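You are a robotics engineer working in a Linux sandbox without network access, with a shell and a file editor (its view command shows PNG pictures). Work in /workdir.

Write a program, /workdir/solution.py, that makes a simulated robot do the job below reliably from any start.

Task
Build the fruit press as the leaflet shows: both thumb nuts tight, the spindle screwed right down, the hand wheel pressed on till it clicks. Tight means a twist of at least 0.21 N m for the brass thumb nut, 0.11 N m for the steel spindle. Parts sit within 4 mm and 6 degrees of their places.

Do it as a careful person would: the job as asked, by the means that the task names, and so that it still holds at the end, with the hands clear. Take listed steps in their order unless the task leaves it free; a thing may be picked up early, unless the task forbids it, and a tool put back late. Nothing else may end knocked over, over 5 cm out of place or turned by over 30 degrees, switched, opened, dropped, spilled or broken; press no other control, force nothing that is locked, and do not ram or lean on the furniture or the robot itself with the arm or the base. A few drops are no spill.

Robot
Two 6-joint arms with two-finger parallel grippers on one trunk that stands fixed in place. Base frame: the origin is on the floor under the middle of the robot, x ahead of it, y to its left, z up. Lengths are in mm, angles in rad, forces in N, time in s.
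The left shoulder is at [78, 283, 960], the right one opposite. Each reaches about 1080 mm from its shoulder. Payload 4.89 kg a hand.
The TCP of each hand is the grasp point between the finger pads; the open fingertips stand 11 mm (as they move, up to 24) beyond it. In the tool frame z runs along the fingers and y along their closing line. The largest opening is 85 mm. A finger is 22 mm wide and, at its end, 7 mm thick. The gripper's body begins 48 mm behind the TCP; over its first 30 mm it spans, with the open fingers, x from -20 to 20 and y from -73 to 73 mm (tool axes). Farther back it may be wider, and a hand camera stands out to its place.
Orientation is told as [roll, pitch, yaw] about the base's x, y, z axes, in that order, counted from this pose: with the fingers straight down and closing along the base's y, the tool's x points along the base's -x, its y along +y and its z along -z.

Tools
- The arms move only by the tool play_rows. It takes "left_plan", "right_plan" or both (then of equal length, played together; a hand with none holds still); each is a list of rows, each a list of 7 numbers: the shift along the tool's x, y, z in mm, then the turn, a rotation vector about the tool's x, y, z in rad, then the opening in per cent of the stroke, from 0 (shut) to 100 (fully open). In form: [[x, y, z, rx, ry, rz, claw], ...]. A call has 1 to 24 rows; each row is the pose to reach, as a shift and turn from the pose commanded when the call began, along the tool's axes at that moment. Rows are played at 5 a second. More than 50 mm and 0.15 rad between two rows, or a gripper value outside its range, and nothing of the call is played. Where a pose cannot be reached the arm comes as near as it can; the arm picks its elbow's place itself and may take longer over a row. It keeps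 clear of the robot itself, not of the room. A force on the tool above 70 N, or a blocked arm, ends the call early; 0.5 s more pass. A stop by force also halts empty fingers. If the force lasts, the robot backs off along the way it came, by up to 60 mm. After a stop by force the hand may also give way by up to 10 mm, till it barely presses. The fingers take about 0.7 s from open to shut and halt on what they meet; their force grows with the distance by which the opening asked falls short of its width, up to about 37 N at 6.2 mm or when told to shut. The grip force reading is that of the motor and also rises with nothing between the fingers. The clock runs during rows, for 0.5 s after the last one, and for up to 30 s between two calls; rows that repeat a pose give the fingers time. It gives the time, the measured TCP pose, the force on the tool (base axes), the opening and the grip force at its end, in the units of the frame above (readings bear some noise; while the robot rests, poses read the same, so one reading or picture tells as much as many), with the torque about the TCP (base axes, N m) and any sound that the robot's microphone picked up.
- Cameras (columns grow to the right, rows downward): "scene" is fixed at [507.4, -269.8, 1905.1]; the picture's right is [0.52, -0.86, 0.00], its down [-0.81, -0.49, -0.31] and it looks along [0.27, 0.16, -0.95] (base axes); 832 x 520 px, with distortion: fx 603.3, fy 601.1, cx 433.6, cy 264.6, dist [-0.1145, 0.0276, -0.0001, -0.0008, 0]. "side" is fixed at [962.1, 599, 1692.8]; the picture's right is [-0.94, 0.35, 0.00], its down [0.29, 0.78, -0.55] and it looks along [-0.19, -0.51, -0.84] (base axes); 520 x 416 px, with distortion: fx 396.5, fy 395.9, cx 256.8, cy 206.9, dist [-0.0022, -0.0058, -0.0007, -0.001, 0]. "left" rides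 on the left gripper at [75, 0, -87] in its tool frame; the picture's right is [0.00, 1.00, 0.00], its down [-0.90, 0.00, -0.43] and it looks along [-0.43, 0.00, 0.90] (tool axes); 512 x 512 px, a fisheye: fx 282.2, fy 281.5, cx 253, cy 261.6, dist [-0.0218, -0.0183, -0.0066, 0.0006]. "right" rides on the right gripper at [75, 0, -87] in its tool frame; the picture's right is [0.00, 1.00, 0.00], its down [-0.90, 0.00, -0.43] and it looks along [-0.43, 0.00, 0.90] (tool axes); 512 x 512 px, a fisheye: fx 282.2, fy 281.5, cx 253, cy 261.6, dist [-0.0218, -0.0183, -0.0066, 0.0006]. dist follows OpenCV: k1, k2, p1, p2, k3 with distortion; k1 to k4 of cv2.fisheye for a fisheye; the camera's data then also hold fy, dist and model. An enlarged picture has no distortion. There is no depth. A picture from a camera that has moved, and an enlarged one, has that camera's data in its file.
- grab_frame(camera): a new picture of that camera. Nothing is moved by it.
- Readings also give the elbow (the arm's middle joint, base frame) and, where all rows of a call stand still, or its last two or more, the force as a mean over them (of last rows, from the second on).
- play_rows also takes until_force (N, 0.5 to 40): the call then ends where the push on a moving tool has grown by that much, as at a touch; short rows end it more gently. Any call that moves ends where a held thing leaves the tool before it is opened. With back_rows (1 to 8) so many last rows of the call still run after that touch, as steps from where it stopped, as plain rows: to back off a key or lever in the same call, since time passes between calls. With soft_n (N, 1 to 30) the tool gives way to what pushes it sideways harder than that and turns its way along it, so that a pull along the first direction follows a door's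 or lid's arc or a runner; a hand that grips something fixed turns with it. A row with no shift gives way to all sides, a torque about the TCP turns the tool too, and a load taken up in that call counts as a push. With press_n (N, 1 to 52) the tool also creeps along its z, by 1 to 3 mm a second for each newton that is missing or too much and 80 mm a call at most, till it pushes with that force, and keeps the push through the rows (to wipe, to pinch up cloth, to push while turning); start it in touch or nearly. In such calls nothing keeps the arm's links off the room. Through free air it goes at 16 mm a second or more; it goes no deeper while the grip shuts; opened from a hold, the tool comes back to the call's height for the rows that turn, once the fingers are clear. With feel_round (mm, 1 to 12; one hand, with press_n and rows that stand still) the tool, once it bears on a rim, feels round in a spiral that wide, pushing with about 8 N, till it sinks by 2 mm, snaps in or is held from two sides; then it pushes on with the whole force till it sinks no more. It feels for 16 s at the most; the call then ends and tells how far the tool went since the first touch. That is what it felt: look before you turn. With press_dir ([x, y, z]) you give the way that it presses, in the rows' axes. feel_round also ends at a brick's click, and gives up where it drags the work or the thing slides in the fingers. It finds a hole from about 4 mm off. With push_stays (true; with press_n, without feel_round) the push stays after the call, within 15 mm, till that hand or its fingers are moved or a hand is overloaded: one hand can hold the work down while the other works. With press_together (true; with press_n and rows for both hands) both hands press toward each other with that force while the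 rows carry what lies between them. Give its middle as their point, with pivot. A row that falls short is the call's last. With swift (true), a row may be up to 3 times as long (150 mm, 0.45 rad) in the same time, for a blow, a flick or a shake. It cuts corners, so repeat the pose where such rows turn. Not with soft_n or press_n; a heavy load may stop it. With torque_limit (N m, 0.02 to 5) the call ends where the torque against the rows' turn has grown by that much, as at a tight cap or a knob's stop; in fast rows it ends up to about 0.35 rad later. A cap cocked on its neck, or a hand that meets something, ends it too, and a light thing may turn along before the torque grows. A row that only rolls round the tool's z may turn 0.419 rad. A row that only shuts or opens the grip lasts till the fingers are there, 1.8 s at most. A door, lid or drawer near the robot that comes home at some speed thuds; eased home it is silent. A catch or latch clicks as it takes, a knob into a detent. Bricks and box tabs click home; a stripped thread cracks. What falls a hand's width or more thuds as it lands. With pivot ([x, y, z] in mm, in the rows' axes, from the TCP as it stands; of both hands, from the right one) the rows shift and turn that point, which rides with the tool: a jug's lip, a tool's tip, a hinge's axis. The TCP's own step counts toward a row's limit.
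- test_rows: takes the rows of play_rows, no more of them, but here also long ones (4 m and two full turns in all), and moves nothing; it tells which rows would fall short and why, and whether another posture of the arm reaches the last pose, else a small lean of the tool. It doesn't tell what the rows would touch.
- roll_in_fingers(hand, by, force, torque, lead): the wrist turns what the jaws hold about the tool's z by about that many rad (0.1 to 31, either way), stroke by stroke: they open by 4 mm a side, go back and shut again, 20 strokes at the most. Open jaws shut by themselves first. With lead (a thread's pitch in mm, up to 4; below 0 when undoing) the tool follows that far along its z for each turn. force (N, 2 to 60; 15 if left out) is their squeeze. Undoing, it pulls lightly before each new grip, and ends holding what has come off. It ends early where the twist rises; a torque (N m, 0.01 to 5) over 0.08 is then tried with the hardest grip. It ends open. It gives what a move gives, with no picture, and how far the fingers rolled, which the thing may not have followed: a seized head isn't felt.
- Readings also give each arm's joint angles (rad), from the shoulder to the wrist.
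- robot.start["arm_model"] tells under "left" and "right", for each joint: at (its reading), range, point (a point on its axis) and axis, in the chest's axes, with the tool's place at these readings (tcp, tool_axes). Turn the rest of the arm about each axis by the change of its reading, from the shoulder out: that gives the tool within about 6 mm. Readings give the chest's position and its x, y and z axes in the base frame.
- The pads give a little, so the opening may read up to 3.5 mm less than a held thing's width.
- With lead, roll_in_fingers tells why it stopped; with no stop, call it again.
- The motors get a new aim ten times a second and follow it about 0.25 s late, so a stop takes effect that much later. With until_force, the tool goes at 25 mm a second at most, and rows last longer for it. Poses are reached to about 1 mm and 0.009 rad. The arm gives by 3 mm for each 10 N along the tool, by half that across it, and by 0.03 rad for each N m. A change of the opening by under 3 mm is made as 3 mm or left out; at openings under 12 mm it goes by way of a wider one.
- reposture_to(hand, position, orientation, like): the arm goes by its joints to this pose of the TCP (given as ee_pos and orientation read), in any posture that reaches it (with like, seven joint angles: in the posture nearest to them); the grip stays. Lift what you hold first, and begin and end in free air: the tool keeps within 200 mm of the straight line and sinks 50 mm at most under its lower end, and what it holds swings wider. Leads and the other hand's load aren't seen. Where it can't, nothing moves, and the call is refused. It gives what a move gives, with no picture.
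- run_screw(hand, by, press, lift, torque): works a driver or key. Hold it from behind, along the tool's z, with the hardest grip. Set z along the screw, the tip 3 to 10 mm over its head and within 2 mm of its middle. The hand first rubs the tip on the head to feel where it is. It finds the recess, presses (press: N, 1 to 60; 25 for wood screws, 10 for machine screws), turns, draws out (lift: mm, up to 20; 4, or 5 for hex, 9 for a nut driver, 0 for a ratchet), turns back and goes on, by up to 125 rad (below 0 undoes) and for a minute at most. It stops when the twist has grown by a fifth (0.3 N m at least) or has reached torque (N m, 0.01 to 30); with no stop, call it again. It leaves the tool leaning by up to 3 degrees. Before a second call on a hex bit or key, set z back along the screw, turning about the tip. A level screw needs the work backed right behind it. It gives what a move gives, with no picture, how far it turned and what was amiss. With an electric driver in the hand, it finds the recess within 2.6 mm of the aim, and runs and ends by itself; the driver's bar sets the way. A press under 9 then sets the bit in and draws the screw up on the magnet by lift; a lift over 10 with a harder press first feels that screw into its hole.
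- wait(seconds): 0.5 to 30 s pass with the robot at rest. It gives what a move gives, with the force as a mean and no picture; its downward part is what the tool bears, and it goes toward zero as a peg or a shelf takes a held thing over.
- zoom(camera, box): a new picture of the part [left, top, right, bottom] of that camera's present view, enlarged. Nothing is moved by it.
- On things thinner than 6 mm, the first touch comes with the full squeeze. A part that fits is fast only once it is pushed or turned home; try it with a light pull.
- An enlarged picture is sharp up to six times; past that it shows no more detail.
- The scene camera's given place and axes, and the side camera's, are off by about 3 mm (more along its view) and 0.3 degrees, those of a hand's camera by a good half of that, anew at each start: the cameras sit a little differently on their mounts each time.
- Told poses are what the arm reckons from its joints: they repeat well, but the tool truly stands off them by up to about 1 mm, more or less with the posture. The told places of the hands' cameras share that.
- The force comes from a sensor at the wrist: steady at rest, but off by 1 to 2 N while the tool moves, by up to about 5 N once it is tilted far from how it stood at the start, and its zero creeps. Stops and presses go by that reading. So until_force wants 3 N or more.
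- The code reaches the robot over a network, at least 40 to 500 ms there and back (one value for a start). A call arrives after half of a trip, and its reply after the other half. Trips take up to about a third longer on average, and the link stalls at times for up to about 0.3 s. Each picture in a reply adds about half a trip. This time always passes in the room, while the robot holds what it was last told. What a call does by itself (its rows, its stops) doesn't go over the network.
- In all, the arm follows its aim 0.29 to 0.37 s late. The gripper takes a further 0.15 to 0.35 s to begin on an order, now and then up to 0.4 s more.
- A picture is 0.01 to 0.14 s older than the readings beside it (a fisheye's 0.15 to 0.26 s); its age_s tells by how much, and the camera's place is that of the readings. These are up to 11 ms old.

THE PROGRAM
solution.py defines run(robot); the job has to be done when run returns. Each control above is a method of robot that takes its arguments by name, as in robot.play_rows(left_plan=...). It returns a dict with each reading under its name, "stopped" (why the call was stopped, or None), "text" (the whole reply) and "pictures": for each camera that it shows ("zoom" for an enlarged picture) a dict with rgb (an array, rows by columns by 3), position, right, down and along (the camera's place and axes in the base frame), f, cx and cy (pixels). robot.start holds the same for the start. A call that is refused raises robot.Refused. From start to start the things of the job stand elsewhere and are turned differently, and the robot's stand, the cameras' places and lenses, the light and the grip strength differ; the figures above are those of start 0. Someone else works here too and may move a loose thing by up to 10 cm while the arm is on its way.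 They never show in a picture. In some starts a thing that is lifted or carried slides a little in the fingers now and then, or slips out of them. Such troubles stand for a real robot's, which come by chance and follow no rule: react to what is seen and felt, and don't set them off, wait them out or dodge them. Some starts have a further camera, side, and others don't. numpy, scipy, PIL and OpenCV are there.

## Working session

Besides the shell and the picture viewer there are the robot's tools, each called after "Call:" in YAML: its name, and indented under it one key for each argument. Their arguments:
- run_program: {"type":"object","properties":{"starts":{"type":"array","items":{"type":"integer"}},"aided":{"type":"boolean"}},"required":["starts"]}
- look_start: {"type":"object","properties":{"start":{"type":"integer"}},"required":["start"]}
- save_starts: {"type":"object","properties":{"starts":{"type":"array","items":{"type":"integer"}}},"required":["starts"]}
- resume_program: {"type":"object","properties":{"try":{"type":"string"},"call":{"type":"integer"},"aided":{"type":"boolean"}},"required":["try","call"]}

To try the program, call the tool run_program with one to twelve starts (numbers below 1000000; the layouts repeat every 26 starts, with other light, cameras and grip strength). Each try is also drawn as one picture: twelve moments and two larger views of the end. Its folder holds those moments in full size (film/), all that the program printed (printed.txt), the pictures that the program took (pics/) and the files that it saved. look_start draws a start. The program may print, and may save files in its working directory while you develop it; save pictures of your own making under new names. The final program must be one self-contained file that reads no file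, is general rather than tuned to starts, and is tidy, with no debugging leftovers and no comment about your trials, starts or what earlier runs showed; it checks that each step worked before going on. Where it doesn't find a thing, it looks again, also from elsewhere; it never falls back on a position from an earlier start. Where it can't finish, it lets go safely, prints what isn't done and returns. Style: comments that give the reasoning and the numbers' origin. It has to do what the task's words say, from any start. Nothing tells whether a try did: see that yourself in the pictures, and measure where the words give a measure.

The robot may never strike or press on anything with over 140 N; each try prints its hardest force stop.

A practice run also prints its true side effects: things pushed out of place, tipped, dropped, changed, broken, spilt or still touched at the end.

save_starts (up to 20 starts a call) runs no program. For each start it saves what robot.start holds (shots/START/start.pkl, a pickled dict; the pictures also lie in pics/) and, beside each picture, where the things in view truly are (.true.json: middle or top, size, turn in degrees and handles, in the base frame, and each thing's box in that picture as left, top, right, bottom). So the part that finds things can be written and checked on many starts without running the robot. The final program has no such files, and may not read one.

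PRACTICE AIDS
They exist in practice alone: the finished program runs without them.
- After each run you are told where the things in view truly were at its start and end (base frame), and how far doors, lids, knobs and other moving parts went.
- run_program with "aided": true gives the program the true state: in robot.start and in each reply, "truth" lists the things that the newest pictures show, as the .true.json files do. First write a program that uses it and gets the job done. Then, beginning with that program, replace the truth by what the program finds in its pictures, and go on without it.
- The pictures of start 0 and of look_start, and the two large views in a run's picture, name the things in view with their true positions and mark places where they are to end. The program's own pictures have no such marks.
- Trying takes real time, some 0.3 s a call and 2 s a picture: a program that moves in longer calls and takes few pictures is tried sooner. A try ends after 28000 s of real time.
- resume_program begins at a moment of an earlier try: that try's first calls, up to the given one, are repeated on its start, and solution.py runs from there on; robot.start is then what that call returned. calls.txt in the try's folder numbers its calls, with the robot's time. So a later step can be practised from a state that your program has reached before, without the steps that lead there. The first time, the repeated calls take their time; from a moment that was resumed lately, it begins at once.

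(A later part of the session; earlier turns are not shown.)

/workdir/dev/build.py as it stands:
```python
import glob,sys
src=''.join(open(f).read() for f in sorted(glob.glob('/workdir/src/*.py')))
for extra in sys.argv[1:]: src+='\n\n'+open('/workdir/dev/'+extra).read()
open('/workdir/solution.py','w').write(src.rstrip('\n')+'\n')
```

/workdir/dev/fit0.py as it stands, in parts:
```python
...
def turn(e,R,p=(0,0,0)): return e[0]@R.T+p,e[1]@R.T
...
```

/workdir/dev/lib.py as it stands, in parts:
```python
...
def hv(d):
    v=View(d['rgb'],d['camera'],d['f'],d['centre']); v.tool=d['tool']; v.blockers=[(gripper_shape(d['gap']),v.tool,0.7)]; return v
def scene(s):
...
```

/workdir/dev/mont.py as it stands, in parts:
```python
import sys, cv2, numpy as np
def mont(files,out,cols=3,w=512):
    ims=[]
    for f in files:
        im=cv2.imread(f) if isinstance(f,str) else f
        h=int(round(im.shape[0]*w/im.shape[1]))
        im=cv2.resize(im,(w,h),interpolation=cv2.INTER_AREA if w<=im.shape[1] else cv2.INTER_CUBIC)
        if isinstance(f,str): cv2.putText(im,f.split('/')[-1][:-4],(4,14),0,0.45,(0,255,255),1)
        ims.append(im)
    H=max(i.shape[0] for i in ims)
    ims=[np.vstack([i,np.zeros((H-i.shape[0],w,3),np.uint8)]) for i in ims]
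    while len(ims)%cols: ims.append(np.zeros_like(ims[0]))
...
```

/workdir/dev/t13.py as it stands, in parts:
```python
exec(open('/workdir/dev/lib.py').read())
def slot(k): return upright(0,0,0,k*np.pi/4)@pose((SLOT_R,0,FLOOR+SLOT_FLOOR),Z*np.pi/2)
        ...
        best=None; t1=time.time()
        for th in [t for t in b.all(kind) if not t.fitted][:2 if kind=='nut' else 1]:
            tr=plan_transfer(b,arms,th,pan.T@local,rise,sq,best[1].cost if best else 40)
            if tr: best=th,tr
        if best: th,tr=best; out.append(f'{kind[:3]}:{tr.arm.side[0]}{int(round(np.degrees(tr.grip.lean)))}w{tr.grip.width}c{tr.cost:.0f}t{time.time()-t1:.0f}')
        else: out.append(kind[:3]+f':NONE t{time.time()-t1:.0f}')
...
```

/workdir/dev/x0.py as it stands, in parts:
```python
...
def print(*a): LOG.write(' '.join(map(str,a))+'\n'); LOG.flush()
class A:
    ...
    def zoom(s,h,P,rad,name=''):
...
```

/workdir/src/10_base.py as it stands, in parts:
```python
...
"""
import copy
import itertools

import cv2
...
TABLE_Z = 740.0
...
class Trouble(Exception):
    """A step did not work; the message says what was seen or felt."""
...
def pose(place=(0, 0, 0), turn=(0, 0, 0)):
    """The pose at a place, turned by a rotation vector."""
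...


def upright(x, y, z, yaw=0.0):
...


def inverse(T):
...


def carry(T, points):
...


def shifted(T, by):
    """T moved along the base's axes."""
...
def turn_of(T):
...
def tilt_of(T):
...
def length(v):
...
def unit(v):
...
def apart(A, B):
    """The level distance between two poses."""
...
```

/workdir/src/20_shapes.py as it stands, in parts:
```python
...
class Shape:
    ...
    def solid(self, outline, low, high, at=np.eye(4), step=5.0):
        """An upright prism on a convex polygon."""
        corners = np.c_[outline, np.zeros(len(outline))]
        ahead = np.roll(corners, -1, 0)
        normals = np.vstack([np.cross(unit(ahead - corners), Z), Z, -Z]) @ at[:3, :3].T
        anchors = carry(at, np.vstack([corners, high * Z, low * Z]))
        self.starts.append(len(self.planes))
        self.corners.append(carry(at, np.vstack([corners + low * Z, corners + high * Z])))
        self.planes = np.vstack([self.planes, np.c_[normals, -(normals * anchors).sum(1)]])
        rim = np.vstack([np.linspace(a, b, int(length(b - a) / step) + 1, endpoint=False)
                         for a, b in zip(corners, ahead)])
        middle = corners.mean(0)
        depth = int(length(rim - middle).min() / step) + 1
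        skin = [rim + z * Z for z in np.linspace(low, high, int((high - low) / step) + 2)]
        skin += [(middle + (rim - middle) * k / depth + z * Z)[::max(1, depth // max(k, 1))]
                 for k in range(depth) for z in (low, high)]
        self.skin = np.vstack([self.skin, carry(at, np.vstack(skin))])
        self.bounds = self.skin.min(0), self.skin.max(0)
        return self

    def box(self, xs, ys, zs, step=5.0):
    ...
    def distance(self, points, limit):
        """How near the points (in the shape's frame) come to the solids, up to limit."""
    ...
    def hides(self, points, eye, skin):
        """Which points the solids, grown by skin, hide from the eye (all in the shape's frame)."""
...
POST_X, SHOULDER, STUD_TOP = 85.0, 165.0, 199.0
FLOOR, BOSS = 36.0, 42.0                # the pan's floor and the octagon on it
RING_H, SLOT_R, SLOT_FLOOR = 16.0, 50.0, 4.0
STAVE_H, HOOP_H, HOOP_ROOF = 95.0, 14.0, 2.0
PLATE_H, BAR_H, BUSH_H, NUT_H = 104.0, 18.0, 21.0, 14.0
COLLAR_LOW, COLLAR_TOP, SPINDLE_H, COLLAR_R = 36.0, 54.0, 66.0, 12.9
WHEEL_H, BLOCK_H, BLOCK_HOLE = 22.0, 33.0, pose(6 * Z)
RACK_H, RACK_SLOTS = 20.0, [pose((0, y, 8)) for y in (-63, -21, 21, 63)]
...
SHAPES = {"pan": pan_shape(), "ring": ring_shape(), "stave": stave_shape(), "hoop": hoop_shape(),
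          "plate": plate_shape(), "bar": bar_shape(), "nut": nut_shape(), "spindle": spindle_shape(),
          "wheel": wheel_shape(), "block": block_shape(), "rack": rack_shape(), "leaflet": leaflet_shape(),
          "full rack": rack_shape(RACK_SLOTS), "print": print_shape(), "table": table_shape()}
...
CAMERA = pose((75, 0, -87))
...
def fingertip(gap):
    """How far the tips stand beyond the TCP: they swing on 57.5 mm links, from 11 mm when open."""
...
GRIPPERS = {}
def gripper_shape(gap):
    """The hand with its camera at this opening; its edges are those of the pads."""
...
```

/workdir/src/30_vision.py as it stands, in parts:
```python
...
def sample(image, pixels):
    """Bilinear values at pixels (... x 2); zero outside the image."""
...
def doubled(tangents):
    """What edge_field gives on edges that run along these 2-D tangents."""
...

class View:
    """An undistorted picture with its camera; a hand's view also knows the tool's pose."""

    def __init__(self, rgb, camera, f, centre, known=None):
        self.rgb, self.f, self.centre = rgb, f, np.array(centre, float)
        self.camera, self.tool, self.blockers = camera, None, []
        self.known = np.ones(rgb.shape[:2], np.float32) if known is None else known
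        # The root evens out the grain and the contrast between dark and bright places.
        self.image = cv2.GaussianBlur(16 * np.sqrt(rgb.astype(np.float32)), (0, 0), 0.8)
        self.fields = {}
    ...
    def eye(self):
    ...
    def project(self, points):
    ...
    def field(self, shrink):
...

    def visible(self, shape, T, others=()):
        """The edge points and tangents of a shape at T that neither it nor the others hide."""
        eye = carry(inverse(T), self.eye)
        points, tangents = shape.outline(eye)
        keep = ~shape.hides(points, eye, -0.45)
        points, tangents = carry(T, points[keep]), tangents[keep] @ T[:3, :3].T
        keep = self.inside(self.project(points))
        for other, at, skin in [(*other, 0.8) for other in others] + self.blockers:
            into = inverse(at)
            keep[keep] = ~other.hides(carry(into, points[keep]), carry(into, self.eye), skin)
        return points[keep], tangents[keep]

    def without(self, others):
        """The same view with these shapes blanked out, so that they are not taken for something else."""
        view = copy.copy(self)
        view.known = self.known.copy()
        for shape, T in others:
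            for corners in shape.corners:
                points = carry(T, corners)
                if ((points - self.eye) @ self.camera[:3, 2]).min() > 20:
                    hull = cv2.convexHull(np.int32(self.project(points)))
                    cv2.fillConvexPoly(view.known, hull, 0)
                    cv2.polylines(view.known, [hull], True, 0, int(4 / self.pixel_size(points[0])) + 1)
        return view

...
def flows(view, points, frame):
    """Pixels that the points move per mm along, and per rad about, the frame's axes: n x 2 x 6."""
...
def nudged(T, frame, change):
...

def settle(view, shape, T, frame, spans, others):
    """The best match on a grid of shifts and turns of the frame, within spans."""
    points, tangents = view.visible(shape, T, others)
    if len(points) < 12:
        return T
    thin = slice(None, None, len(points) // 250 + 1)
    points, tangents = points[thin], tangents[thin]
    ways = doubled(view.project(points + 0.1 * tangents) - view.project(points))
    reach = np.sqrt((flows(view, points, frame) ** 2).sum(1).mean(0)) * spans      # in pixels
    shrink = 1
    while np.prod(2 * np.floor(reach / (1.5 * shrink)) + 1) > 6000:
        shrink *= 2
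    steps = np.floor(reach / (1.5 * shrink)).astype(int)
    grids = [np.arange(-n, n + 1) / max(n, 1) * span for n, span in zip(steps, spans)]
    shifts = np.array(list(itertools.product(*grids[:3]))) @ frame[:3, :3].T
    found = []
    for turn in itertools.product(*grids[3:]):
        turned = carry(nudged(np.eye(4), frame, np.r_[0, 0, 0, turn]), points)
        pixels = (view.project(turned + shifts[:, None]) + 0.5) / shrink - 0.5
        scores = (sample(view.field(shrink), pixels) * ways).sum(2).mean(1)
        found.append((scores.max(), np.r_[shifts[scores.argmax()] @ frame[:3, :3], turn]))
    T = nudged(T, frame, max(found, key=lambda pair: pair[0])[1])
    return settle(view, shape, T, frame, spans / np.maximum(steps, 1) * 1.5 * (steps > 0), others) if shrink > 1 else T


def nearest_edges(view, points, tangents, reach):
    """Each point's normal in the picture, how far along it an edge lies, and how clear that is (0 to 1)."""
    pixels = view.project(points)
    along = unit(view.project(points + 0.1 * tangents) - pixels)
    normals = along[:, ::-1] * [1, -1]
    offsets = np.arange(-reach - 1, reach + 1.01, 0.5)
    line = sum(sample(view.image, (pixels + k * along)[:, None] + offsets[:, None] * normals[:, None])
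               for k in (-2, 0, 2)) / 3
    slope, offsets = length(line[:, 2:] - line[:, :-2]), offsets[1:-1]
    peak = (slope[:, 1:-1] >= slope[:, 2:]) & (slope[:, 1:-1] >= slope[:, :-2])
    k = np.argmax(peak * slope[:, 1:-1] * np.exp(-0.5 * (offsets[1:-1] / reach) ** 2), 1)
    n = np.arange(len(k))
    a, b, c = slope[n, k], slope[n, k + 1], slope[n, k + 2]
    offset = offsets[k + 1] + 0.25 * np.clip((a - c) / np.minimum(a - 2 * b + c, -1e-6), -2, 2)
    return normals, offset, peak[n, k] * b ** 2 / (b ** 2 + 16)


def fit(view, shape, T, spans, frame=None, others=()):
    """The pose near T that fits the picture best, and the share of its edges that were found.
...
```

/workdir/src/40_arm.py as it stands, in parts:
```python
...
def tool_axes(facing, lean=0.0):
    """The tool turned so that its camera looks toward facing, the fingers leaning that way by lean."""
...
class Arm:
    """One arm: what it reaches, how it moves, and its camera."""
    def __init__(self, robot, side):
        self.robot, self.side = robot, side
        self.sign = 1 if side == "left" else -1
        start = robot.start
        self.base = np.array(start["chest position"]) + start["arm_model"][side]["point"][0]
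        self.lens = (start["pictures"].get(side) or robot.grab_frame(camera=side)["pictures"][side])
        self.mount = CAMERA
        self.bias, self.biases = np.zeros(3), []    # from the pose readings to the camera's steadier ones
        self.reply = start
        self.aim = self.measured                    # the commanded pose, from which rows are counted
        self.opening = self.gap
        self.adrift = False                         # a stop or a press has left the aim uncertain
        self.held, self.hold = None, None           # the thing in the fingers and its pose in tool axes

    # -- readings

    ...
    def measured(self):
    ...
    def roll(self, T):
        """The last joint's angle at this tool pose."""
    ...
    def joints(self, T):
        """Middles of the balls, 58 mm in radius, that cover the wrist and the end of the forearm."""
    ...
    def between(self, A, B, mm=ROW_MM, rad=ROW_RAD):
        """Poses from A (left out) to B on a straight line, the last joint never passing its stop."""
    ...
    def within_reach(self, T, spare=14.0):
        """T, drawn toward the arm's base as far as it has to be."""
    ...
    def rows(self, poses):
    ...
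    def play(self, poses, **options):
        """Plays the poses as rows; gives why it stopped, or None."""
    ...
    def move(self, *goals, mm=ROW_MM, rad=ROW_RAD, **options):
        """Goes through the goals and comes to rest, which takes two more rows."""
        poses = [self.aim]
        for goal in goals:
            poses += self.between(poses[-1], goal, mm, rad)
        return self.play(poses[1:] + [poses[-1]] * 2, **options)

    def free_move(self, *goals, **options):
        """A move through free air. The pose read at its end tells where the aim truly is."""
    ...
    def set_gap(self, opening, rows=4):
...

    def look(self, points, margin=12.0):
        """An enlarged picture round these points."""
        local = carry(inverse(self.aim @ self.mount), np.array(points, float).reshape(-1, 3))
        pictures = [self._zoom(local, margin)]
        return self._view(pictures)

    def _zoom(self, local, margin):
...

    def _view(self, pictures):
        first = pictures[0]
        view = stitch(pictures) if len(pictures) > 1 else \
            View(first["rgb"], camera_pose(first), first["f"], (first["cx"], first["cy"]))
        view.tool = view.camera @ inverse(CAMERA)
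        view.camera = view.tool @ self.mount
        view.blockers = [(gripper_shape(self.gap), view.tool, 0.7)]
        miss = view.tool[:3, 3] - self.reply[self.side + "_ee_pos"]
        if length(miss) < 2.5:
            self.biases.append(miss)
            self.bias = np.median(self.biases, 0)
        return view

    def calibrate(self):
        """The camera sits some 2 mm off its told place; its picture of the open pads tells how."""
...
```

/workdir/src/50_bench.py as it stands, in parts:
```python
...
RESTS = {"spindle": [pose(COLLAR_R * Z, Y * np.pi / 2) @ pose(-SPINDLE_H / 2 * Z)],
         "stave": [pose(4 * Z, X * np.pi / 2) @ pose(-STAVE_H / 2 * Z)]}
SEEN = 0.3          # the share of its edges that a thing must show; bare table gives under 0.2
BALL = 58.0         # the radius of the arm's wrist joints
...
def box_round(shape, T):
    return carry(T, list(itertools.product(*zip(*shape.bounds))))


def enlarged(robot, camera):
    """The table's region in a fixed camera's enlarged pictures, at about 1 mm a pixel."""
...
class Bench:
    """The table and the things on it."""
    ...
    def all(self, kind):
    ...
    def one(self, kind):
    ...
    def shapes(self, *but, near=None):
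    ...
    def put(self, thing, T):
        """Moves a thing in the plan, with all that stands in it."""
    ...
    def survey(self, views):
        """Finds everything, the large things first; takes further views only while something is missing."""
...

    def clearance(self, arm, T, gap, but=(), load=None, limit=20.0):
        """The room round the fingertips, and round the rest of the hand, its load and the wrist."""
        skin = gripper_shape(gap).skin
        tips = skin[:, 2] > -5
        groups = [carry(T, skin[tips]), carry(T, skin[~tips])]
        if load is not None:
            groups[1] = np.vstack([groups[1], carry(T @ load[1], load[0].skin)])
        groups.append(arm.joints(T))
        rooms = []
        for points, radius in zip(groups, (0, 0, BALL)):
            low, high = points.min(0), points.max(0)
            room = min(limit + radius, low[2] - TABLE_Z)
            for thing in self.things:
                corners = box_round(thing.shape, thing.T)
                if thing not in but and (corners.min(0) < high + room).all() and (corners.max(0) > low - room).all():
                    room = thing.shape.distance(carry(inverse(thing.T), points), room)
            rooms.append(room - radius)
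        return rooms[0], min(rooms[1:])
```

```bash
cd /workdir; cat > src/60_plan.py <<'E'


# ---------------------------------------------------------------- choosing grips and ways

# Where each part may be pinched: the point between the pads, the way the camera looks, the width
# there, and the lowest that a fingertip may go. That is 2.5 mm over what the part stands on or,
# for the ring, over the pan's octagon; for the wheel over its spokes.
PINCHES = {
    "ring": [((0, SLOT_R, 12), 0, 18, 7.6)],
    "stave": [((x, 0, STAVE_H - 13), 0, 8, STAVE_H - 27) for x in (0, -7, 7)]
    + [((0, 0, STAVE_H - 13), np.pi / 2, 30, STAVE_H - 27)],
    "hoop": [((0, 51.3, 9), 0, 19, 2.5)],
    "plate": [((0, 0, PLATE_H - 14), 0, 18, PLATE_H - 30)],
    "bar": [((0, 0, 12), 0, 28, 2.5)],
    "nut": [((0, 0, 9.5), 0, 29, 3.0)],
    "spindle": [((0, 0, 45), 0, 26, COLLAR_LOW + 1.5)],
    "wheel": [((0, 0, 17), 0, 25, 10.0)],
}
LEANS = np.radians([0, 15, -15, 30, -30, 45, -45, 60, -60, 72, -72])
SLACK = 10.0        # the fingers come and go this much wider than the part
LOOK_FROM = 60.0    # from this far back the camera sees a part over the fingertips
CLEAR_TOP = TABLE_Z + PLATE_H + 12      # above every loose part, wherever someone may have put it
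NO_WAY = 1e3


class Grip:
    """How a hand holds a part: the tool's pose in the part's frame."""

    def __init__(self, point, facing, width, depth, lean, slant):
        # A slanting pad dips a corner: it is 11 mm from its middle to its side.
        bite = np.clip((depth - 11 * np.sin(slant)) / np.cos(slant), 1.0, 14.0)
        self.pose = pose(point) @ tool_axes(facing, lean) @ pose((bite - fingertip(width)) * Z)
        self.width, self.lean = width, lean
        self.cost = (lean / 0.5) ** 2 + 0.3 * (lean > 0) + 0.1 * abs(point[0])


@functools.cache
def grips(kind, lying):
    """The grips in which the hand touches the part with nothing but its pads, the plainest first."""
    found = []
    for (point, facing, width, lowest), lean in itertools.product(PINCHES[kind], LEANS):
        depth, slant = point[2] - lowest, abs(lean)
        if lying:
            depth, slant = carry(RESTS[kind][0], point)[2] - 1.8, np.pi / 2 - slant
        for flip in (0, np.pi) if point[0] or point[1] else (0,):
            grip = Grip(point, facing + flip, width, depth, lean, min(slant, 1.4))
            hand = gripper_shape(width + SLACK).skin
            if min(SHAPES[kind].distance(carry(back(grip.pose, by), hand), 3.0) for by in (0, 15, 30)) > 2:
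                found.append(grip)
    return sorted(found, key=lambda grip: grip.cost)


def alike(shape, T):
    """The poses that look like T; for a round part, one every 15 degrees."""
    step = shape.period or np.pi / 12
    return [T @ upright(0, 0, 0, step * k) for k in range(round(2 * np.pi / step))]


def back(T, by):
    return T @ pose(-by * Z)


def reach_cost(arm, tool, rise):
    """How awkward it is for the arm to take this pose, to rise from it and to draw back from it."""
    if abs(tool[2, 1]) > 0.15 or tool[2, 2] > -0.25:    # the fingers close level and point down
        return NO_WAY
    spare = min(arm.spare(T) for T in (tool, shifted(tool, rise * Z), back(tool, LOOK_FROM)))
    return 4 * np.exp(-spare / 15) + 0.25 * abs(arm.roll(tool)) if spare > 5 else NO_WAY


def room_cost(bench, arm, thing, tool, width, rise):
    """How tight it is round the open hand on its way in and out, and round the shut one as it rises."""
    checks = [(back(tool, by), width + SLACK) for by in (0, 15, 35, LOOK_FROM)]
    checks += [(shifted(tool, up * Z), width) for up in np.linspace(0, rise, int(rise / 15) + 2)[1:]]
    tips, rest = np.inf, np.inf
    for T, gap in checks:
        tips, rest = np.minimum((tips, rest), bench.clearance(arm, T, gap, (thing,), limit=12.0))
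        if tips < 1.0 or rest < 2.5:
            return NO_WAY
    return 3 * np.exp(-tips / 1.5) + 14 * np.exp(-rest / 3.5) - 0.45    # nothing at the limit


def best_station(bench, arm, thing, T, grip, rise, limit):
    """Of the poses that look like T the easiest with this grip, after its cost; None from limit on."""
    best = limit, None
    costs = [(reach_cost(arm, variant @ grip.pose, rise), variant) for variant in alike(thing.shape, T)]
    for cost, variant in sorted(costs, key=lambda pair: pair[0]):
        if cost + 0.3 < best[0]:        # a smaller gain is not worth the reckoning
            cost += room_cost(bench, arm, thing, variant @ grip.pose, grip.width, rise)
            best = min(best, (cost, variant), key=lambda pair: pair[0])
    return best


def lift_of(thing):
    """How far a thing must go straight up to be free of what it stands in."""
    return {"rack": RACK_H - 8, "block": BLOCK_H - 6}.get(thing.holder and thing.holder.kind, 0) + 12


class Transfer:
    """One hand's way of bringing a thing from start to goal."""

    def __init__(self, cost, arm, thing, grip, start, goal):
        self.cost, self.arm, self.thing, self.grip, self.start, self.goal = cost, arm, thing, grip, start, goal


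def plan_transfer(bench, arms, things, goal, rise, square=False, limit=40.0):
    """The easiest Transfer of one of the things to a goal that it comes down on from rise above, or None.

    With square the tool's z must be the part's axis, as it has to be for screwing.
    """
    best, ends = None, {}
    for rank, thing in enumerate(things):
        for grip, arm in itertools.product(grips(thing.kind, tilt_of(thing.T) > 1), arms):
            left = limit - grip.cost - 0.5 * rank       # the first things are preferred
            if left <= 0 or square and grip.lean:
                continue
            if (grip, arm) not in ends:
                ends[grip, arm] = best_station(bench, arm, thing, goal, grip, rise, left)
            leave, end = ends[grip, arm]
            if end is not None:
                take, start = best_station(bench, arm, thing, thing.T, grip, lift_of(thing), left - leave)
                if start is not None:
                    limit += take + leave - left
                    best = Transfer(limit, arm, thing, grip, start, end)
    return best


def plan_route(bench, arm, goal):
    """Waypoints to a goal: up, across at the lowest height that is clear, and down; None if there is no way."""
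    start, gap = arm.aim, max(arm.gap, arm.opening)
    but, load = ((arm.held,), carry(arm.hold, arm.held.shape.skin)) if arm.held else ((), np.zeros((0, 3)))
    outline = np.vstack([gripper_shape(gap).skin, load])

    def room(T):
        return min(bench.clearance(arm, T, gap, but, load, 12.0))

    def free(A, B, need):
        poses = arm.between(A, B, 10.0, 0.07)
        return all(arm.spare(T) > 3 for T in poses) and all(room(T) >= need for T in poses[::-1])

    needs = [min(3.0, room(T) - 0.5) for T in (start, goal)]
    if apart(start, goal) < 40 and free(start, goal, min(needs)):
        return [goal]
    floor = max(T[2, 3] + CLEAR_TOP - carry(T, outline)[:, 2].min() for T in (start, goal))
    across = np.cross(unit((goal - start)[:3, 3] * [1, 1, 0]), Z)
    for z in np.arange(floor, 1160, 25):
        ends = [arm.within_reach(shifted(T, max(0, z - T[2, 3]) * Z)) for T in (start, goal)]
        if not (free(start, ends[0], needs[0]) and free(ends[1], goal, needs[1])):
            continue
        if free(*ends, 11.0):
            return ends + [goal]
        middle = arm.between(*ends, 5.0, 0.05)
        for side in (80, -80, 160, -160):
            via = arm.within_reach(shifted(middle[len(middle) // 2], side * across))
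            if free(ends[0], via, 11.0) and free(via, ends[1], 11.0):
                return [ends[0], via, ends[1], goal]
    return None
E
python3 - <<'E'
import re
p='/workdir/src/10_base.py'; s=open(p).read(); s=s.replace("import copy\n","import copy\nimport functools\n"); open(p,'w').write(s)
p='/workdir/src/50_bench.py'; s=open(p).read()
s=s.replace('''def clearance(self, arm, T, gap, but=(), load=None, limit=20.0):
        """The room round the fingertips, and round the rest of the hand, its load and the wrist."""
        skin = gripper_shape(gap).skin
        tips = skin[:, 2] > -5
        groups = [carry(T, skin[tips]), carry(T, skin[~tips])]
        if load is not None:
            groups[1] = np.vstack([groups[1], carry(T @ load[1], load[0].skin)])
        groups.append(arm.joints(T))
        rooms = []
        for points, radius in zip(groups, (0, 0, BALL)):
            low, high = points.min(0), points.max(0)
            room = min(limit + radius, low[2] - TABLE_Z)
            for thing in self.things:
                corners = box_round(thing.shape, thing.T)
                if thing not in but and (corners.min(0) < high + room).all() and (corners.max(0) > low - room).all():
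                    room = thing.shape.distance(carry(inverse(thing.T), points), room)
            rooms.append(room - radius)
        return rooms[0], min(rooms[1:])
''','''def clearance(self, arm, T, gap, but=(), load=np.zeros((0, 3)), limit=20.0):
        """The room round the fingertips, and round the rest of the hand, its load's points and the wrist."""
        skin = gripper_shape(gap).skin
        tips = skin[:, 2] > -5
        groups = carry(T, skin[tips]), carry(T, np.vstack([skin[~tips], load])), arm.joints(T)
        things = [thing for thing in self.things if thing not in but]
        boxes = np.array([box_round(thing.shape, thing.T) for thing in things])
        lows, highs = boxes.min(1), boxes.max(1)
        rooms = []
        for points, radius in zip(groups, (0, 0, BALL)):
            low, high = points.min(0), points.max(0)
            room = min(limit + radius, low[2] - TABLE_Z)
            for k in np.nonzero(((lows < high + room) & (highs > low - room)).all(1))[0]:
                room = things[k].shape.distance(carry(inverse(things[k].T), points), room)
            rooms.append(room - radius)
        return rooms[0], min(rooms[1:])
''')
s=s.replace('''    return carry(T, list(itertools.product(*zip(*shape.bounds))))''','''    return carry(T, shape.hull)''')
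open(p,'w').write(s)
p='/workdir/src/20_shapes.py'; s=open(p).read()
s=s.replace('''        self.bounds = self.skin.min(0), self.skin.max(0)
''','''        self.bounds = self.skin.min(0), self.skin.max(0)
        self.hull = np.array(list(itertools.product(*zip(*self.bounds))))
''')
open(p,'w').write(s)
p='/workdir/dev/t13.py'; s=open(p).read()
s=s.replace('''        for th in [t for t in b.all(kind) if not t.fitted][:2 if kind=='nut' else 1]:
            tr=plan_transfer(b,arms,th,pan.T@local,rise,sq,best[1].cost if best else 40)
            if tr: best=th,tr
''','''        ths=sorted([t for t in b.all(kind) if not t.fitted],key=lambda t:-t.T[0,3]); th=ths[0]
        tr=plan_transfer(b,arms,ths,pan.T@local,rise,sq)
        if tr: best=tr.thing,tr
''')
open(p,'w').write(s)
E
python3 dev/t13.py 0 5 2 & python3 dev/t13.py 1 16 10; wait
```

```text
0 rin:r0w18c1t3 sta:l-15w30c1t1 sta:r0w8c3t3 sta:l15w8c1t1 sta:l15w8c1t1 sta:l45w8c4t8 sta:l0w8c1t0 sta:l0w8c1t0 sta:l0w8c1t0 hoo:r0w19c1t0 pla:r0w18c0t0 bar:l-15w28c1t0 nut:r0w29c0t0 nut:l0w29c1t0 spi:r0w26c0t0 whe:r0w25c0t0 18s
1 rin:r0w18c1t2 sta:l-30w30c3t2 sta:r0w8c4t3 sta:r-15w8c4t4 sta:l15w8c1t1 sta:l-45w8c5t3 sta:r15w8c2t1 sta:r0w8c2t3 sta:l15w8c3t5 hoo:r0w19c1t0 pla:r0w18c0t0 bar:l30w28c2t0 nut:r0w29c0t0 nut:r0w29c1t0 spi:r0w26c0t0 whe:r0w25c0t0 26s
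5 rin:r0w18c1t4 sta:l-15w30c1t1 sta:l15w8c1t1 sta:l0w8c1t1 sta:l0w8c1t0 sta:NONE t3 sta:l0w8c1t0 sta:l0w8c1t0 sta:l0w8c1t0 hoo:r0w19c1t1 pla:r0w18c0t0 bar:r0w28c1t0 nut:r0w29c1t0 nut:r0w29c0t0 spi:r0w26c0t0 whe:r0w25c0t0 12s
16 rin:r0w18c1t1 sta:l0w30c0t0 sta:l0w8c1t0 sta:l0w8c1t0 sta:l0w8c2t3 sta:l45w8c4t3 sta:l0w8c1t0 sta:l0w8c1t0 sta:l0w8c1t0 hoo:r0w19c1t1 pla:l0w18c1t0 bar:l0w28c1t0 nut:l0w29c1t0 nut:NONE t0 spi:l0w26c2t0 whe:NONE t0 9s
2 rin:r0w18c1t3 sta:l-15w30c2t1 sta:r15w8c3t3 sta:l30w8c3t4 sta:l15w8c1t0 sta:l45w8c4t4 sta:l0w8c1t0 sta:l0w8c1t1 sta:l0w8c2t1 hoo:r0w19c1t0 pla:r0w18c0t0 bar:r0w28c1t0 nut:r0w29c0t0 nut:l0w29c4t0 spi:r0w26c0t0 whe:r0w25c1t0 18s
10 rin:r0w18c2t2 sta:l-30w30c3t2 sta:r15w8c6t2 sta:l30w8c4t1 sta:l15w8c1t0 sta:l45w8c4t3 sta:l0w8c1t0 sta:l0w8c1t1 sta:l15w8c3t2 hoo:r0w19c1t0 pla:r15w18c1t0 bar:l-30w28c2t0 nut:r0w29c3t0 nut:l0w29c3t0 spi:NONE t0 whe:NONE t0 14s
```

```bash
cd /workdir; python3 - <<'E'
p='/workdir/src/40_arm.py'; s=open(p).read()
s=s.replace('''        """Goes through the goals and comes to rest, which takes two more rows."""
        poses = [self.aim]
        for goal in goals:
            poses += self.between(poses[-1], goal, mm, rad)
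        return self.play(poses[1:] + [poses[-1]] * 2, **options)
''','''        """Goes to the goals in turn. The arm lags by two rows, so it waits that long at each."""
        poses = [self.aim]
        for goal in goals:
            poses += self.between(poses[-1], goal, mm, rad) + [goal] * 2
        return self.play(poses[1:], **options)
''')
s=s.replace('''        self.held, self.hold = None, None           # the thing in the fingers and its pose in tool axes
''','''        self.held, self.hold = None, None           # the thing in the fingers and its pose in tool axes
        self.parking = pose((340, self.sign * 560, 1050)) @ tool_axes(0)    # out of the cameras' way
''')
s=s.replace('''        pictures = [self._zoom(local, margin)]
        return self._view(pictures)
''','''        view = self._view([self._zoom(local, margin)])
        self.aim, self.adrift = view.tool, False    # moves are counted from where the picture was truly taken
        return view
''')
open(p,'w').write(s)
E
cat > src/70_hands.py <<'E'


# ---------------------------------------------------------------- taking and placing

class Hands:
    """Both arms at work on the bench, one at a time."""

    def __init__(self, robot):
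        self.robot = robot
        self.arms = [Arm(robot, side) for side in ("left", "right")]
        self.bench = Bench()

    def travel(self, arm, goal):
        for other in self.arms:
            if other is not arm and apart(other.aim, other.parking) > 5 and goal is not arm.parking:
                self.travel(other, other.parking)
        route = plan_route(self.bench, arm, goal)
        if route is None:
            raise Trouble(f"the {arm.side} arm has no clear way")
        arm.free_move(*route)

    def sight(self, arm, thing, spans, window=None, frame=None):
        """A thing's pose as the hand's camera sees it now, and the share of its edges found."""
        view = arm.look(box_round(thing.shape, thing.T) if window is None else window, 8 + max(spans))
        others = self.bench.shapes(thing, near=thing.middle)
        T, quality = fit(view, thing.shape, thing.T, spans, frame, others)
        keep(thing.kind, view, thing.shape, T, others, quality, thing.T)
        return T, quality

    def sight_load(self, arm):
        """Measures how the thing sits in the fingers: it can slide along the pads and turn between them."""
        thing = arm.held
        thing.T = arm.aim @ arm.hold
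        T, quality = self.sight(arm, thing, [4, 0.7, 4, 0.03, 0.1, 0.02], frame=arm.aim)
        if quality > SEEN:
            thing.T, arm.hold = T, inverse(arm.aim) @ T

    def take(self, plan):
        arm, thing, grip = plan.arm, plan.thing, plan.grip
        thing.T = plan.start
        arm.opening = grip.width + SLACK
        self.travel(arm, back(thing.T @ grip.pose, LOOK_FROM))
        T, quality = self.sight(arm, thing, [14, 14, 0, 0, 0, 0.15 * bool(thing.shape.period)], frame=pose(thing.middle))
        if quality < SEEN:
            raise Trouble(f"the {thing.kind} is not where it was")
        thing.T = T
        tool = thing.T @ grip.pose
        arm.free_move(back(tool, 35), mm=15)
        arm.free_move(tool, mm=6, until_force=6)
        arm.set_gap(0, 2)
        note("gripped", arm.gap, arm.force)
        if not -4 < arm.gap - grip.width < 2:
            raise Trouble(f"the fingers shut to {arm.gap:.0f} mm on the {thing.kind}")
        arm.held, arm.hold = thing, inverse(grip.pose)
        arm.free_move(shifted(tool, lift_of(thing) * Z), mm=6)
        thing.holder = None

    def bring(self, plan, rise, gauge, window):
        """Holds the thing over its goal; gives the goal as measured on the gauge from there."""
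        arm, thing = plan.arm, plan.thing
        on_gauge = inverse(gauge.T) @ plan.goal
        self.travel(arm, shifted(plan.goal, rise * Z) @ inverse(arm.hold))
        self.sight_load(arm)
        T, quality = self.sight(arm, gauge, [8, 8, 0, 0, 0, 0.06 * bool(gauge.shape.period)], window, pose(plan.goal[:3, 3]))
        if quality < SEEN:
            raise Trouble(f"the {gauge.kind} is not where it was")
        whole = gauge.holder or gauge
        self.bench.put(whole, T @ inverse(gauge.T) @ whole.T)
        return gauge.T @ on_gauge

    def lower(self, arm, goal, rise, force=6.0):
        """Lowers the load to its goal; gives by how much it stopped short."""
        tool = goal @ inverse(arm.hold)
        arm.free_move(shifted(tool, rise * Z), mm=10)
        stopped = arm.move(shifted(tool, -1.5 * Z), mm=2.5, until_force=force)
        short = arm.measured[2, 3] - tool[2, 3]
        note("lowered", stopped, short, arm.force, arm.torque, arm.gap)
        return short

    def let_go(self, arm, width):
        thing, arm.held = arm.held, None
        thing.T = arm.measured @ arm.hold
        arm.set_gap(width + SLACK, 2)
        arm.free_move(back(arm.aim, LOOK_FROM), mm=12)
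E
cat > dev/dbg.py <<'E'
import pickle as _pickle
_ROBOT=[None]; _N=[0]
def _fmt(x):
    if isinstance(x,np.ndarray) and x.shape==(4,4): return str(np.r_[x[:3,3],np.degrees(turn_of(x))].round(1).tolist())
    if isinstance(x,np.ndarray): return str(x.round(2).tolist())
    if isinstance(x,float): return '%.2f'%x
    return str(x)
def note(*a):
    with open('log.txt','a') as f: print('#%d'%_CALLS[0],*[_fmt(x) for x in a],file=f)
_CALLS=[0]
def keep(kind,view,shape,T,others,quality,was):
    _N[0]+=1
    d=inverse(was)@T
    note('see',_N[0],kind,quality,T,'d',np.r_[T[:3,3]-was[:3,3],np.degrees(turn_of(T@inverse(was)))].round(1))
    im=np.uint8(np.clip(view.rgb[:,:,::-1],0,255)).copy()
    for u in view.project(view.visible(shape,T,others)[0]):
        cv2.circle(im,tuple(np.int32(u*16)),13,(255,0,255),-1,cv2.LINE_AA,4)
    cv2.putText(im,'%d %s %.2f'%(_N[0],kind,quality),(4,22),0,0.8,(0,0,0),4); cv2.putText(im,'%d %s %.2f'%(_N[0],kind,quality),(4,22),0,0.8,(255,255,255),2)
    cv2.imwrite('v%03d.jpg'%_N[0],im)
    _pickle.dump(dict(kind=kind,rgb=np.uint8(np.clip(view.rgb,0,255)),camera=view.camera,f=view.f,centre=view.centre,tool=view.tool,
        gap=[k for k,g in GRIPPERS.items() if view.blockers and g is view.blockers[0][0]],T=T,was=was,
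        others=[([k for k in SHAPES if SHAPES[k] is s][0],t) for s,t in others]),open('v%03d.pkl'%_N[0],'wb'))
class _Spy:
    def __init__(self,robot): self._r=robot; self.start=robot.start; self.Refused=robot.Refused
    def __getattr__(self,name):
        f=getattr(self._r,name)
        def call(**k):
            _CALLS[0]+=1
            r=f(**k)
            if r.get('stopped') or name=='roll_in_fingers' or 'sound' in r['text'].lower():
                with open('texts.txt','a') as g: print('#%d'%_CALLS[0],name,{a:b for a,b in k.items() if 'plan' not in a},r['text'],'\n',file=g)
            return r
        return call
def save_bench(bench,name):
    _pickle.dump((bench.table,[(t.kind,t.T,bench.things.index(t.holder) if t.holder else None,t.fitted) for t in bench.things]),open(name,'wb'))
E
cat > dev/x2.py <<'E'
def slot(k): return upright(0,0,0,k*np.pi/4)@pose((SLOT_R,0,FLOOR+SLOT_FLOOR),Z*np.pi/2)
def run(robot):
    robot=_Spy(robot)
    h=Hands(robot); b=h.bench
    for a in h.arms:
        a.free_move(a.parking); note('cal',a.calibrate(),inverse(CAMERA)@a.mount)
    b.survey([enlarged(robot,'scene')])
    pan=b.one('pan')
    STEPS=[('ring',pose(FLOOR*Z),25,'pan')]+[('stave',slot(k),28,'ring') for k in range(8)]+[('hoop',pose((FLOOR+SLOT_FLOOR+STAVE_H-12)*Z),30,'ring'),('plate',pose(BOSS*Z),110,'hoop'),('bar',pose(SHOULDER*Z),50,'pan')]
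    for kind,local,rise,g in STEPS:
        ths=sorted([t for t in b.all(kind) if not t.fitted],key=lambda t:-t.T[0,3])
        plan=plan_transfer(b,h.arms,ths,pan.T@local,rise)
        note('PLAN',kind,plan.arm.side,plan.grip.lean,plan.grip.width,plan.cost)
        h.take(plan); a=plan.arm
        goal=h.bring(plan,rise,b.one(g),None)
        h.lower(a,goal,rise-6)
        h.let_go(a,plan.grip.width)
        th=plan.thing; th.fitted=True; th.holder=pan
        th.T=goal
        T,q=h.sight(a,th,[3,3,3,0.05,0.05,0.05*bool(th.shape.period)])
        save_bench(b,'bench%d.pkl'%_CALLS[0])
E
python3 dev/build.py dbg.py x2.py
```

```text
(no output)
```

Call:
run_program:
  starts: [0]
  aided: true

```text
start 0: the program crashed; ended at 58 s after 31 calls; force stops 0; side effects: none; picture: runs/011_start0/film.png
truly, at the start (base frame, mm): green press pan middle [779.0, -44.0, 839.0], turned -86.0 degrees; slotted basket ring middle [850.0, -259.0, 748.0], turned -68.0 degrees; oak stave middle [735.0, 236.0, 795.0], turned 4.0 degrees; oak stave middle [738.0, 194.0, 795.0], turned 4.0 degrees; oak stave middle [741.0, 152.0, 795.0], turned 4.0 degrees; oak stave middle [744.0, 110.0, 795.0], turned 4.0 degrees; oak stave middle [845.0, 238.0, 795.0], turned 0.0 degrees; oak stave middle [845.0, 196.0, 795.0], turned 0.0 degrees; oak stave middle [845.0, 154.0, 795.0], turned 0.0 degrees; oak stave middle [845.0, 112.0, 795.0], turned 0.0 degrees; steel top hoop middle [877.0, -456.0, 747.0], turned -59.0 degrees; press plate middle [703.0, -236.0, 792.0], turned -84.0 degrees; green cross bar middle [845.0, 354.0, 750.0], turned 39.0 degrees; brass thumb nut middle [647.0, -330.0, 747.0], turned -144.0 degrees; brass thumb nut middle [609.0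, -187.0, 747.0], turned -73.0 degrees; steel spindle middle [723.0, -355.0, 779.0], turned -86.0 degrees
truly, at the end (base frame, mm): green press pan middle [779.0, -44.0, 839.0], turned -86.0 degrees; slotted basket ring middle [790.0, -43.0, 784.0], turned 5.0 degrees; oak stave middle [735.0, 236.0, 795.0], turned 4.0 degrees; oak stave middle [738.0, 194.0, 795.0], turned 4.0 degrees; oak stave middle [741.0, 152.0, 795.0], turned 4.0 degrees; oak stave middle [744.0, 110.0, 795.0], turned 4.0 degrees; oak stave middle [845.0, 238.0, 795.0], turned 0.0 degrees; oak stave middle [845.0, 196.0, 795.0], turned 0.0 degrees; oak stave middle [845.0, 154.0, 795.0], turned 0.0 degrees; oak stave middle [845.0, 112.0, 795.0], turned 0.0 degrees; steel top hoop middle [877.0, -456.0, 747.0], turned -59.0 degrees; press plate middle [703.0, -236.0, 792.0], turned -84.0 degrees; green cross bar middle [845.0, 354.0, 750.0], turned 39.0 degrees; brass thumb nut middle [647.0, -330.0, 747.0], turned -144.0 degrees; brass thumb nut middle [609.0, -187.0, 747.0], turned -73.0 degrees; steel spindle middle [723.0, -355.0, 779.0], turned -86.0 degrees
Traceback (most recent call last):
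  File "solution.py", line 1351, in run
    T,q=h.sight(a,th,[3,3,3,0.05,0.05,0.05*bool(th.shape.period)])
        ~~~~~~~^^^^^^^^^^^^^^^^^^^^^^^^^^^^^^^^^^^^^^^^^^^^^^^^^^^
  File "solution.py", line 1234, in sight
    T, quality = fit(view, thing.shape, thing.T, spans, frame, others)
                 ~~~^^^^^^^^^^^^^^^^^^^^^^^^^^^^^^^^^^^^^^^^^^^^^^^^^^
  File "solution.py", line 669, in fit
    T = settle(view, shape, T, frame, spans, others)
  File "solution.py", line 641, in settle
    return settle(view, shape, T, frame, spans / np.maximum(steps, 1) * 1.5 * (steps > 0), others) if shrink > 1 else T
           ~~~~~~^^^^^^^^^^^^^^^^^^^^^^^^^^^^^^^^^^^^^^^^^^^^^^^^^^^^^^^^^^^^^^^^^^^^^^^^^^^^^^^^^
  File "solution.py", line 641, in settle
    return settle(view, shape, T, frame, spans / np.maximum(steps, 1) * 1.5 * (steps > 0), others) if shrink > 1 else T
           ~~~~~~^^^^^^^^^^^^^^^^^^^^^^^^^^^^^^^^^^^^^^^^^^^^^^^^^^^^^^^^^^^^^^^^^^^^^^^^^^^^^^^^^
  File "solution.py", line 641, in settle
    return settle(view, shape, T, frame, spans / np.maximum(steps, 1) * 1.5 * (steps > 0), others) if shrink > 1 else T
           ~~~~~~^^^^^^^^^^^^^^^^^^^^^^^^^^^^^^^^^^^^^^^^^^^^^^^^^^^^^^^^^^^^^^^^^^^^^^^^^^^^^^^^^
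  File "solution.py", line 621, in settle
    points, tangents = view.visible(shape, T, others)
                       ~~~~~~~~~~~~^^^^^^^^^^^^^^^^^^
  File "solution.py", line 509, in visible
    keep = self.inside(self.project(points))
  File "solution.py", line 492, in inside
    return sample(self.known, pixels) > 0.99
           ~~~~~~^^^^^^^^^^^^^^^^^^^^
  File "solution.py", line 441, in sample
    flat = np.clip(pixels, -1e4, 1e4).reshape(-1, 2).astype(np.float32)
           ~~~~~~~^^^^^^^^^^^^^^^^^^^
RecursionError: maximum recursion depth exceeded
```

```bash
cd /workdir; python3 - <<'E'
p='/workdir/src/30_vision.py'; s=open(p).read()
a=s.index('def settle('); b=s.index('def nearest_edges(')
s=s[:a]+'''def settle(view, shape, T, frame, spans, others, shrink=16):
    """The best match on a grid of shifts and turns of the frame, within spans; coarse at first, then finer."""
    points, tangents = view.visible(shape, T, others)
    if len(points) < 12:
        return T
    thin = slice(None, None, len(points) // 250 + 1)
    points, tangents = points[thin], tangents[thin]
    ways = doubled(view.project(points + 0.1 * tangents) - view.project(points))
    reach = np.sqrt((flows(view, points, frame) ** 2).sum(1).mean(0)) * spans      # in pixels
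    while shrink > 1 and np.prod(2 * np.floor(reach / (0.75 * shrink)) + 1) < 8000:
        shrink //= 2
    steps = np.floor(reach / (1.5 * shrink)).astype(int)
    grids = [np.arange(-n, n + 1) / max(n, 1) * span for n, span in zip(steps, spans)]
    shifts = np.array(list(itertools.product(*grids[:3]))) @ frame[:3, :3].T
    found = []
    for turn in itertools.product(*grids[3:]):
        turned = carry(nudged(np.eye(4), frame, np.r_[0, 0, 0, turn]), points)
        pixels = (view.project(turned + shifts[:, None]) + 0.5) / shrink - 0.5
        scores = (sample(view.field(shrink), pixels) * ways).sum(2).mean(1)
        found.append((scores.max(), np.r_[shifts[scores.argmax()] @ frame[:3, :3], turn]))
    T = nudged(T, frame, max(found, key=lambda pair: pair[0])[1])
    return T if shrink == 1 else settle(view, shape, T, frame, spans / np.maximum(steps, 1), others, shrink // 2)


'''+s[b:]
open(p,'w').write(s)
E
cat runs/011_start0/log.txt | tail -8; cat runs/011_start0/texts.txt | head -20
cat > dev/vm.py <<'E'
import sys,cv2,glob,numpy as np
# vm.py run size cols n n n ...
d=sorted(glob.glob(f'/workdir/runs/{int(sys.argv[1]):03d}_*'))[0] if sys.argv[1].isdigit() else '/workdir/runs/'+sys.argv[1]
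size=int(sys.argv[2]); cols=int(sys.argv[3]); ims=[]
for n in sys.argv[4:]:
    im=cv2.imread(f'{d}/v{int(n):03d}.jpg' if n.isdigit() else f'{d}/{n}'); k=size/max(im.shape[:2]); im=cv2.resize(im,None,fx=k,fy=k,interpolation=cv2.INTER_AREA)
    c=np.zeros((size,size,3),np.uint8); c[:im.shape[0],:im.shape[1]]=im[:size,:size]; ims.append(c)
while len(ims)%cols: ims.append(ims[0]*0)
cv2.imwrite('/workdir/dbg/m.png',np.vstack([np.hstack(ims[i:i+cols]) for i in range(0,len(ims),cols)]))
E
python3 dev/vm.py 11 400 3 1 2 3; python3 dev/build.py dbg.py x2.py
```

```text
#15 find nut [647.8, -336.7, 740.0, 0.0, 0.0, 0.0] 0.78
#15 spindle in block 0.84
#15 PLAN ring right 0.00 18 1.15
#18 see 1 ring 0.70 [850.6, -259.6, 740.0, 0.0, 0.0, 21.8] d [-0.1, 6.3, 0.0, 0.0, 0.0, -0.0]
#21 gripped 18.10 [-0.9, -0.2, 0.5]
#25 see 2 ring 0.67 [790.6, -49.5, 800.3, -0.3, -0.1, 94.2] d [0.2, 0.3, -0.4, -0.1, -0.2, -0.0]
#26 see 3 pan 0.76 [790.6, -43.3, 740.0, 0.0, 0.0, -85.7] d [0.2, 6.6, 0.0, 0.0, 0.0, 0.0]
#28 lowered stopped in row 10 (right hand): the force on the tool changed by as much as was asked; the commanded pose now lies on the row's line, as far along as the tool got 0.61 [-0.6, 0.0, 0.7] [0.01, 0.02, -0.01] 18.10
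#28 play_rows {'until_force': 6.0} clock: 52.9
left_ee_pos: [339.7, 559.9, 1049.8]
left_orientation: [0.0, 0.0, -0.004]
left_wrist_force: [-0.1, 0.0, -0.2]
left_ft_torque: [-0.01, -0.01, -0.01]
left_finger_gap: 85.3
left_grasp_force: 0.0
left_joint angles: [-0.908, -0.511, 0.0, 2.182, 1.67, 1.571, -0.911]
left_elbow: [-61.9, 252.0, 1330.8]
right_ee_pos: [740.3, -46.7, 808.5]
right_orientation: [-0.002, 0.002, 1.649]
right_wrist_force: [-0.6, 0.0, 0.7]
right_ft_torque: [0.01, 0.02, -0.01]
right_finger_gap: 18.1
right_grasp_force: 37.3
right_joint angles: [0.33, 0.855, 0.0, 1.218, 2.073, 1.573, -1.319]
right_elbow: [361.1, -310.0, 1238.9]
right joints allow a turn about the tool's z of: [4.363, -1.745]
chest position: [-0.0, 0.1, 960.0]
chest axes: [[1.0, 0.0, 0.0], [0.0, 1.0, 0.0], [0.0, 0.0, 1.0]]
```

View /workdir/dbg/m.png

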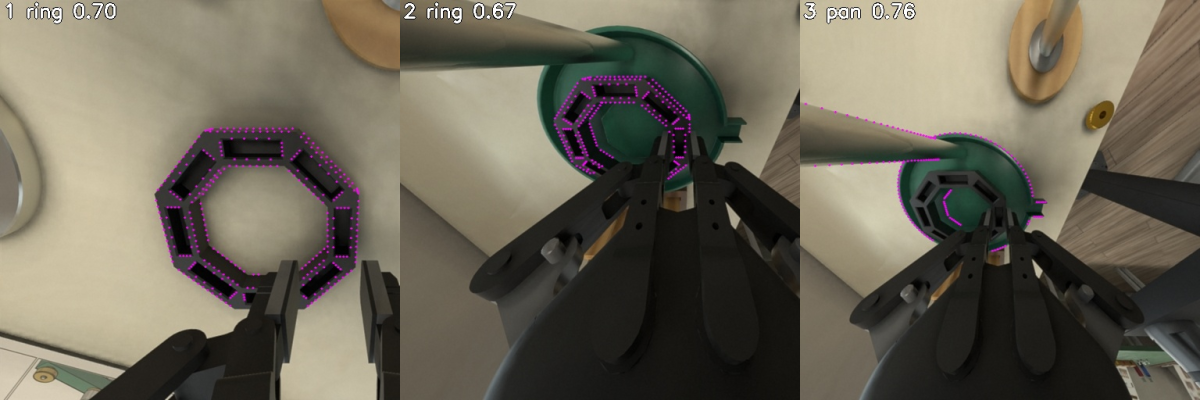

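```bash
cd /workdir; python3 - <<'E'
p='/workdir/src/30_vision.py'; s=open(p).read()
a=s.index('    def visible('); b=s.index('    def without(')
s=s[:a]+'''    def visible(self, shape, T, others=()):
        """The edge points and tangents of a shape at T that show in the picture."""
        points, tangents = in_sight(shape, T, self.eye, [*others, *self.blockers])
        inside = self.inside(self.project(points))
        return points[inside], tangents[inside]

'''+s[b:]
s=s.replace('''class View:
''','''def in_sight(shape, T, eye, others):
    """The edge points and tangents of a shape at T that neither it nor the others hide from the eye."""
    points, tangents = shape.outline(carry(inverse(T), eye))
    points, tangents = carry(T, points), tangents @ T[:3, :3].T
    for other, at, skin in [(shape, T, -0.45)] + [(*other, 0.8) for other in others]:
        shown = ~other.hides(carry(inverse(at), points), carry(inverse(at), eye), skin)
        points, tangents = points[shown], tangents[shown]
    return points, tangents


class View:
''')
open(p,'w').write(s)
p='/workdir/src/40_arm.py'; s=open(p).read()
s=s.replace("view.blockers = [(gripper_shape(self.gap), view.tool, 0.7)]","view.blockers = [(gripper_shape(self.gap), view.tool)]")
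a=s.index('    def look('); b=s.index('    def _view(')
s=s[:a]+'''    def look(self, points, margin):
        """An enlarged picture of these points and margin round them."""
        view = self._view([self._zoom(carry(inverse(self.aim @ self.mount), points), margin)])
        self.aim, self.adrift = view.tool, False    # moves are counted from where the picture was truly taken
        return view

    def _zoom(self, local, margin):
        off_axis = np.minimum(np.arctan2(length(local[:, :2]), local[:, 2]), 0.85)
        pixels = self.lens["f"] * off_axis[:, None] * unit(local[:, :2]) + [self.lens["cx"], self.lens["cy"]]
        border = self.lens["f"] * margin / length(local)[:, None]
        low, high = (pixels - border).min(0), (pixels + border).max(0)
        half = max(43, (high - low).max() / 2)      # past six times, a box of 86 pixels, a picture gains nothing
        box = np.clip([(low + high) / 2 - half, (low + high) / 2 + half], 0, self.lens["rgb"].shape[1::-1])
        return self.robot.zoom(camera=self.side, box=[int(edge) for edge in box.ravel()])["pictures"]["zoom"]

'''+s[b:]
open(p,'w').write(s)
p='/workdir/src/70_hands.py'; s=open(p).read()
a=s.index('    def sight('); b=s.index('    def sight_load(')
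s=s[:a]+'''    def sight(self, arm, thing, spans, frame=None, within=np.inf):
        """A thing's pose as the hand's camera sees it now, and the share of its edges found.

        The picture takes in its edges within that distance of the frame's origin.
        """
        others = self.bench.shapes(thing, near=thing.middle)
        eye = carry(arm.aim, arm.mount[:3, 3])
        points = in_sight(thing.shape, thing.T, eye, others + [(gripper_shape(arm.gap), arm.aim)])[0]
        points = points[length(points - (thing.T if frame is None else frame)[:3, 3]) < within]
        if len(points) < 12:
            return thing.T, 0.0
        view = arm.look(points, 3 + max(spans))
        T, quality = fit(view, thing.shape, thing.T, spans, frame, others)
        keep(thing.kind, view, thing.shape, T, others, quality, thing.T)
        return T, quality

'''+s[b:]
s=s.replace("def bring(self, plan, rise, gauge, window):","def bring(self, plan, rise, gauge, within):")
s=s.replace("window, pose(plan.goal[:3, 3]))","pose(plan.goal[:3, 3]), within)")
open(p,'w').write(s)
p='/workdir/dev/x2.py'; s=open(p).read()
s=s.replace("b.one(g),None)","b.one(g),120)")
s=s.replace("    pan=b.one('pan')\n","""    pan=b.one('pan')
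    a=h.arms[1]; h.travel(a,pose(pan.T[:3,3]+[-40,0,260])@tool_axes(0))
    T,q=h.sight(a,pan,[16,16,0,0,0,0.06]); by=T[:3,3]-pan.T[:3,3]
    for t in b.things: t.T=shifted(t.T,by)
    pan.T=T
""")
open(p,'w').write(s)
p='/workdir/dev/lib.py'; s=open(p).read()
s=s.replace("v.tool,0.7)]","v.tool)]")
s+='''def kept(run,n):
    d=pickle.load(open(glob.glob(f'/workdir/runs/{run:03d}_*/v{n:03d}.pkl' if isinstance(run,int) else f'/workdir/runs/{run}/v{n:03d}.pkl')[0],'rb'))
    v=View(d['rgb'],d['camera'],d['f'],d['centre']); v.tool=d['tool']; v.blockers=[(gripper_shape(g),v.tool) for g in d['gap']]
    return v,SHAPES[d['kind']],d['T'],[(SHAPES[k],t) for k,t in d['others']],d['was']
'''
open(p,'w').write(s)
p='/workdir/dev/dbg.py'; s=open(p).read()
s=s.replace("r['text'],'\\n',file=g)","' | '.join(l for l in r['text'].split('\\n') if not l.startswith(('left','right','chest'))),file=g)")
open(p,'w').write(s)
E
python3 dev/build.py dbg.py x2.py
```

```text
(no output)
```

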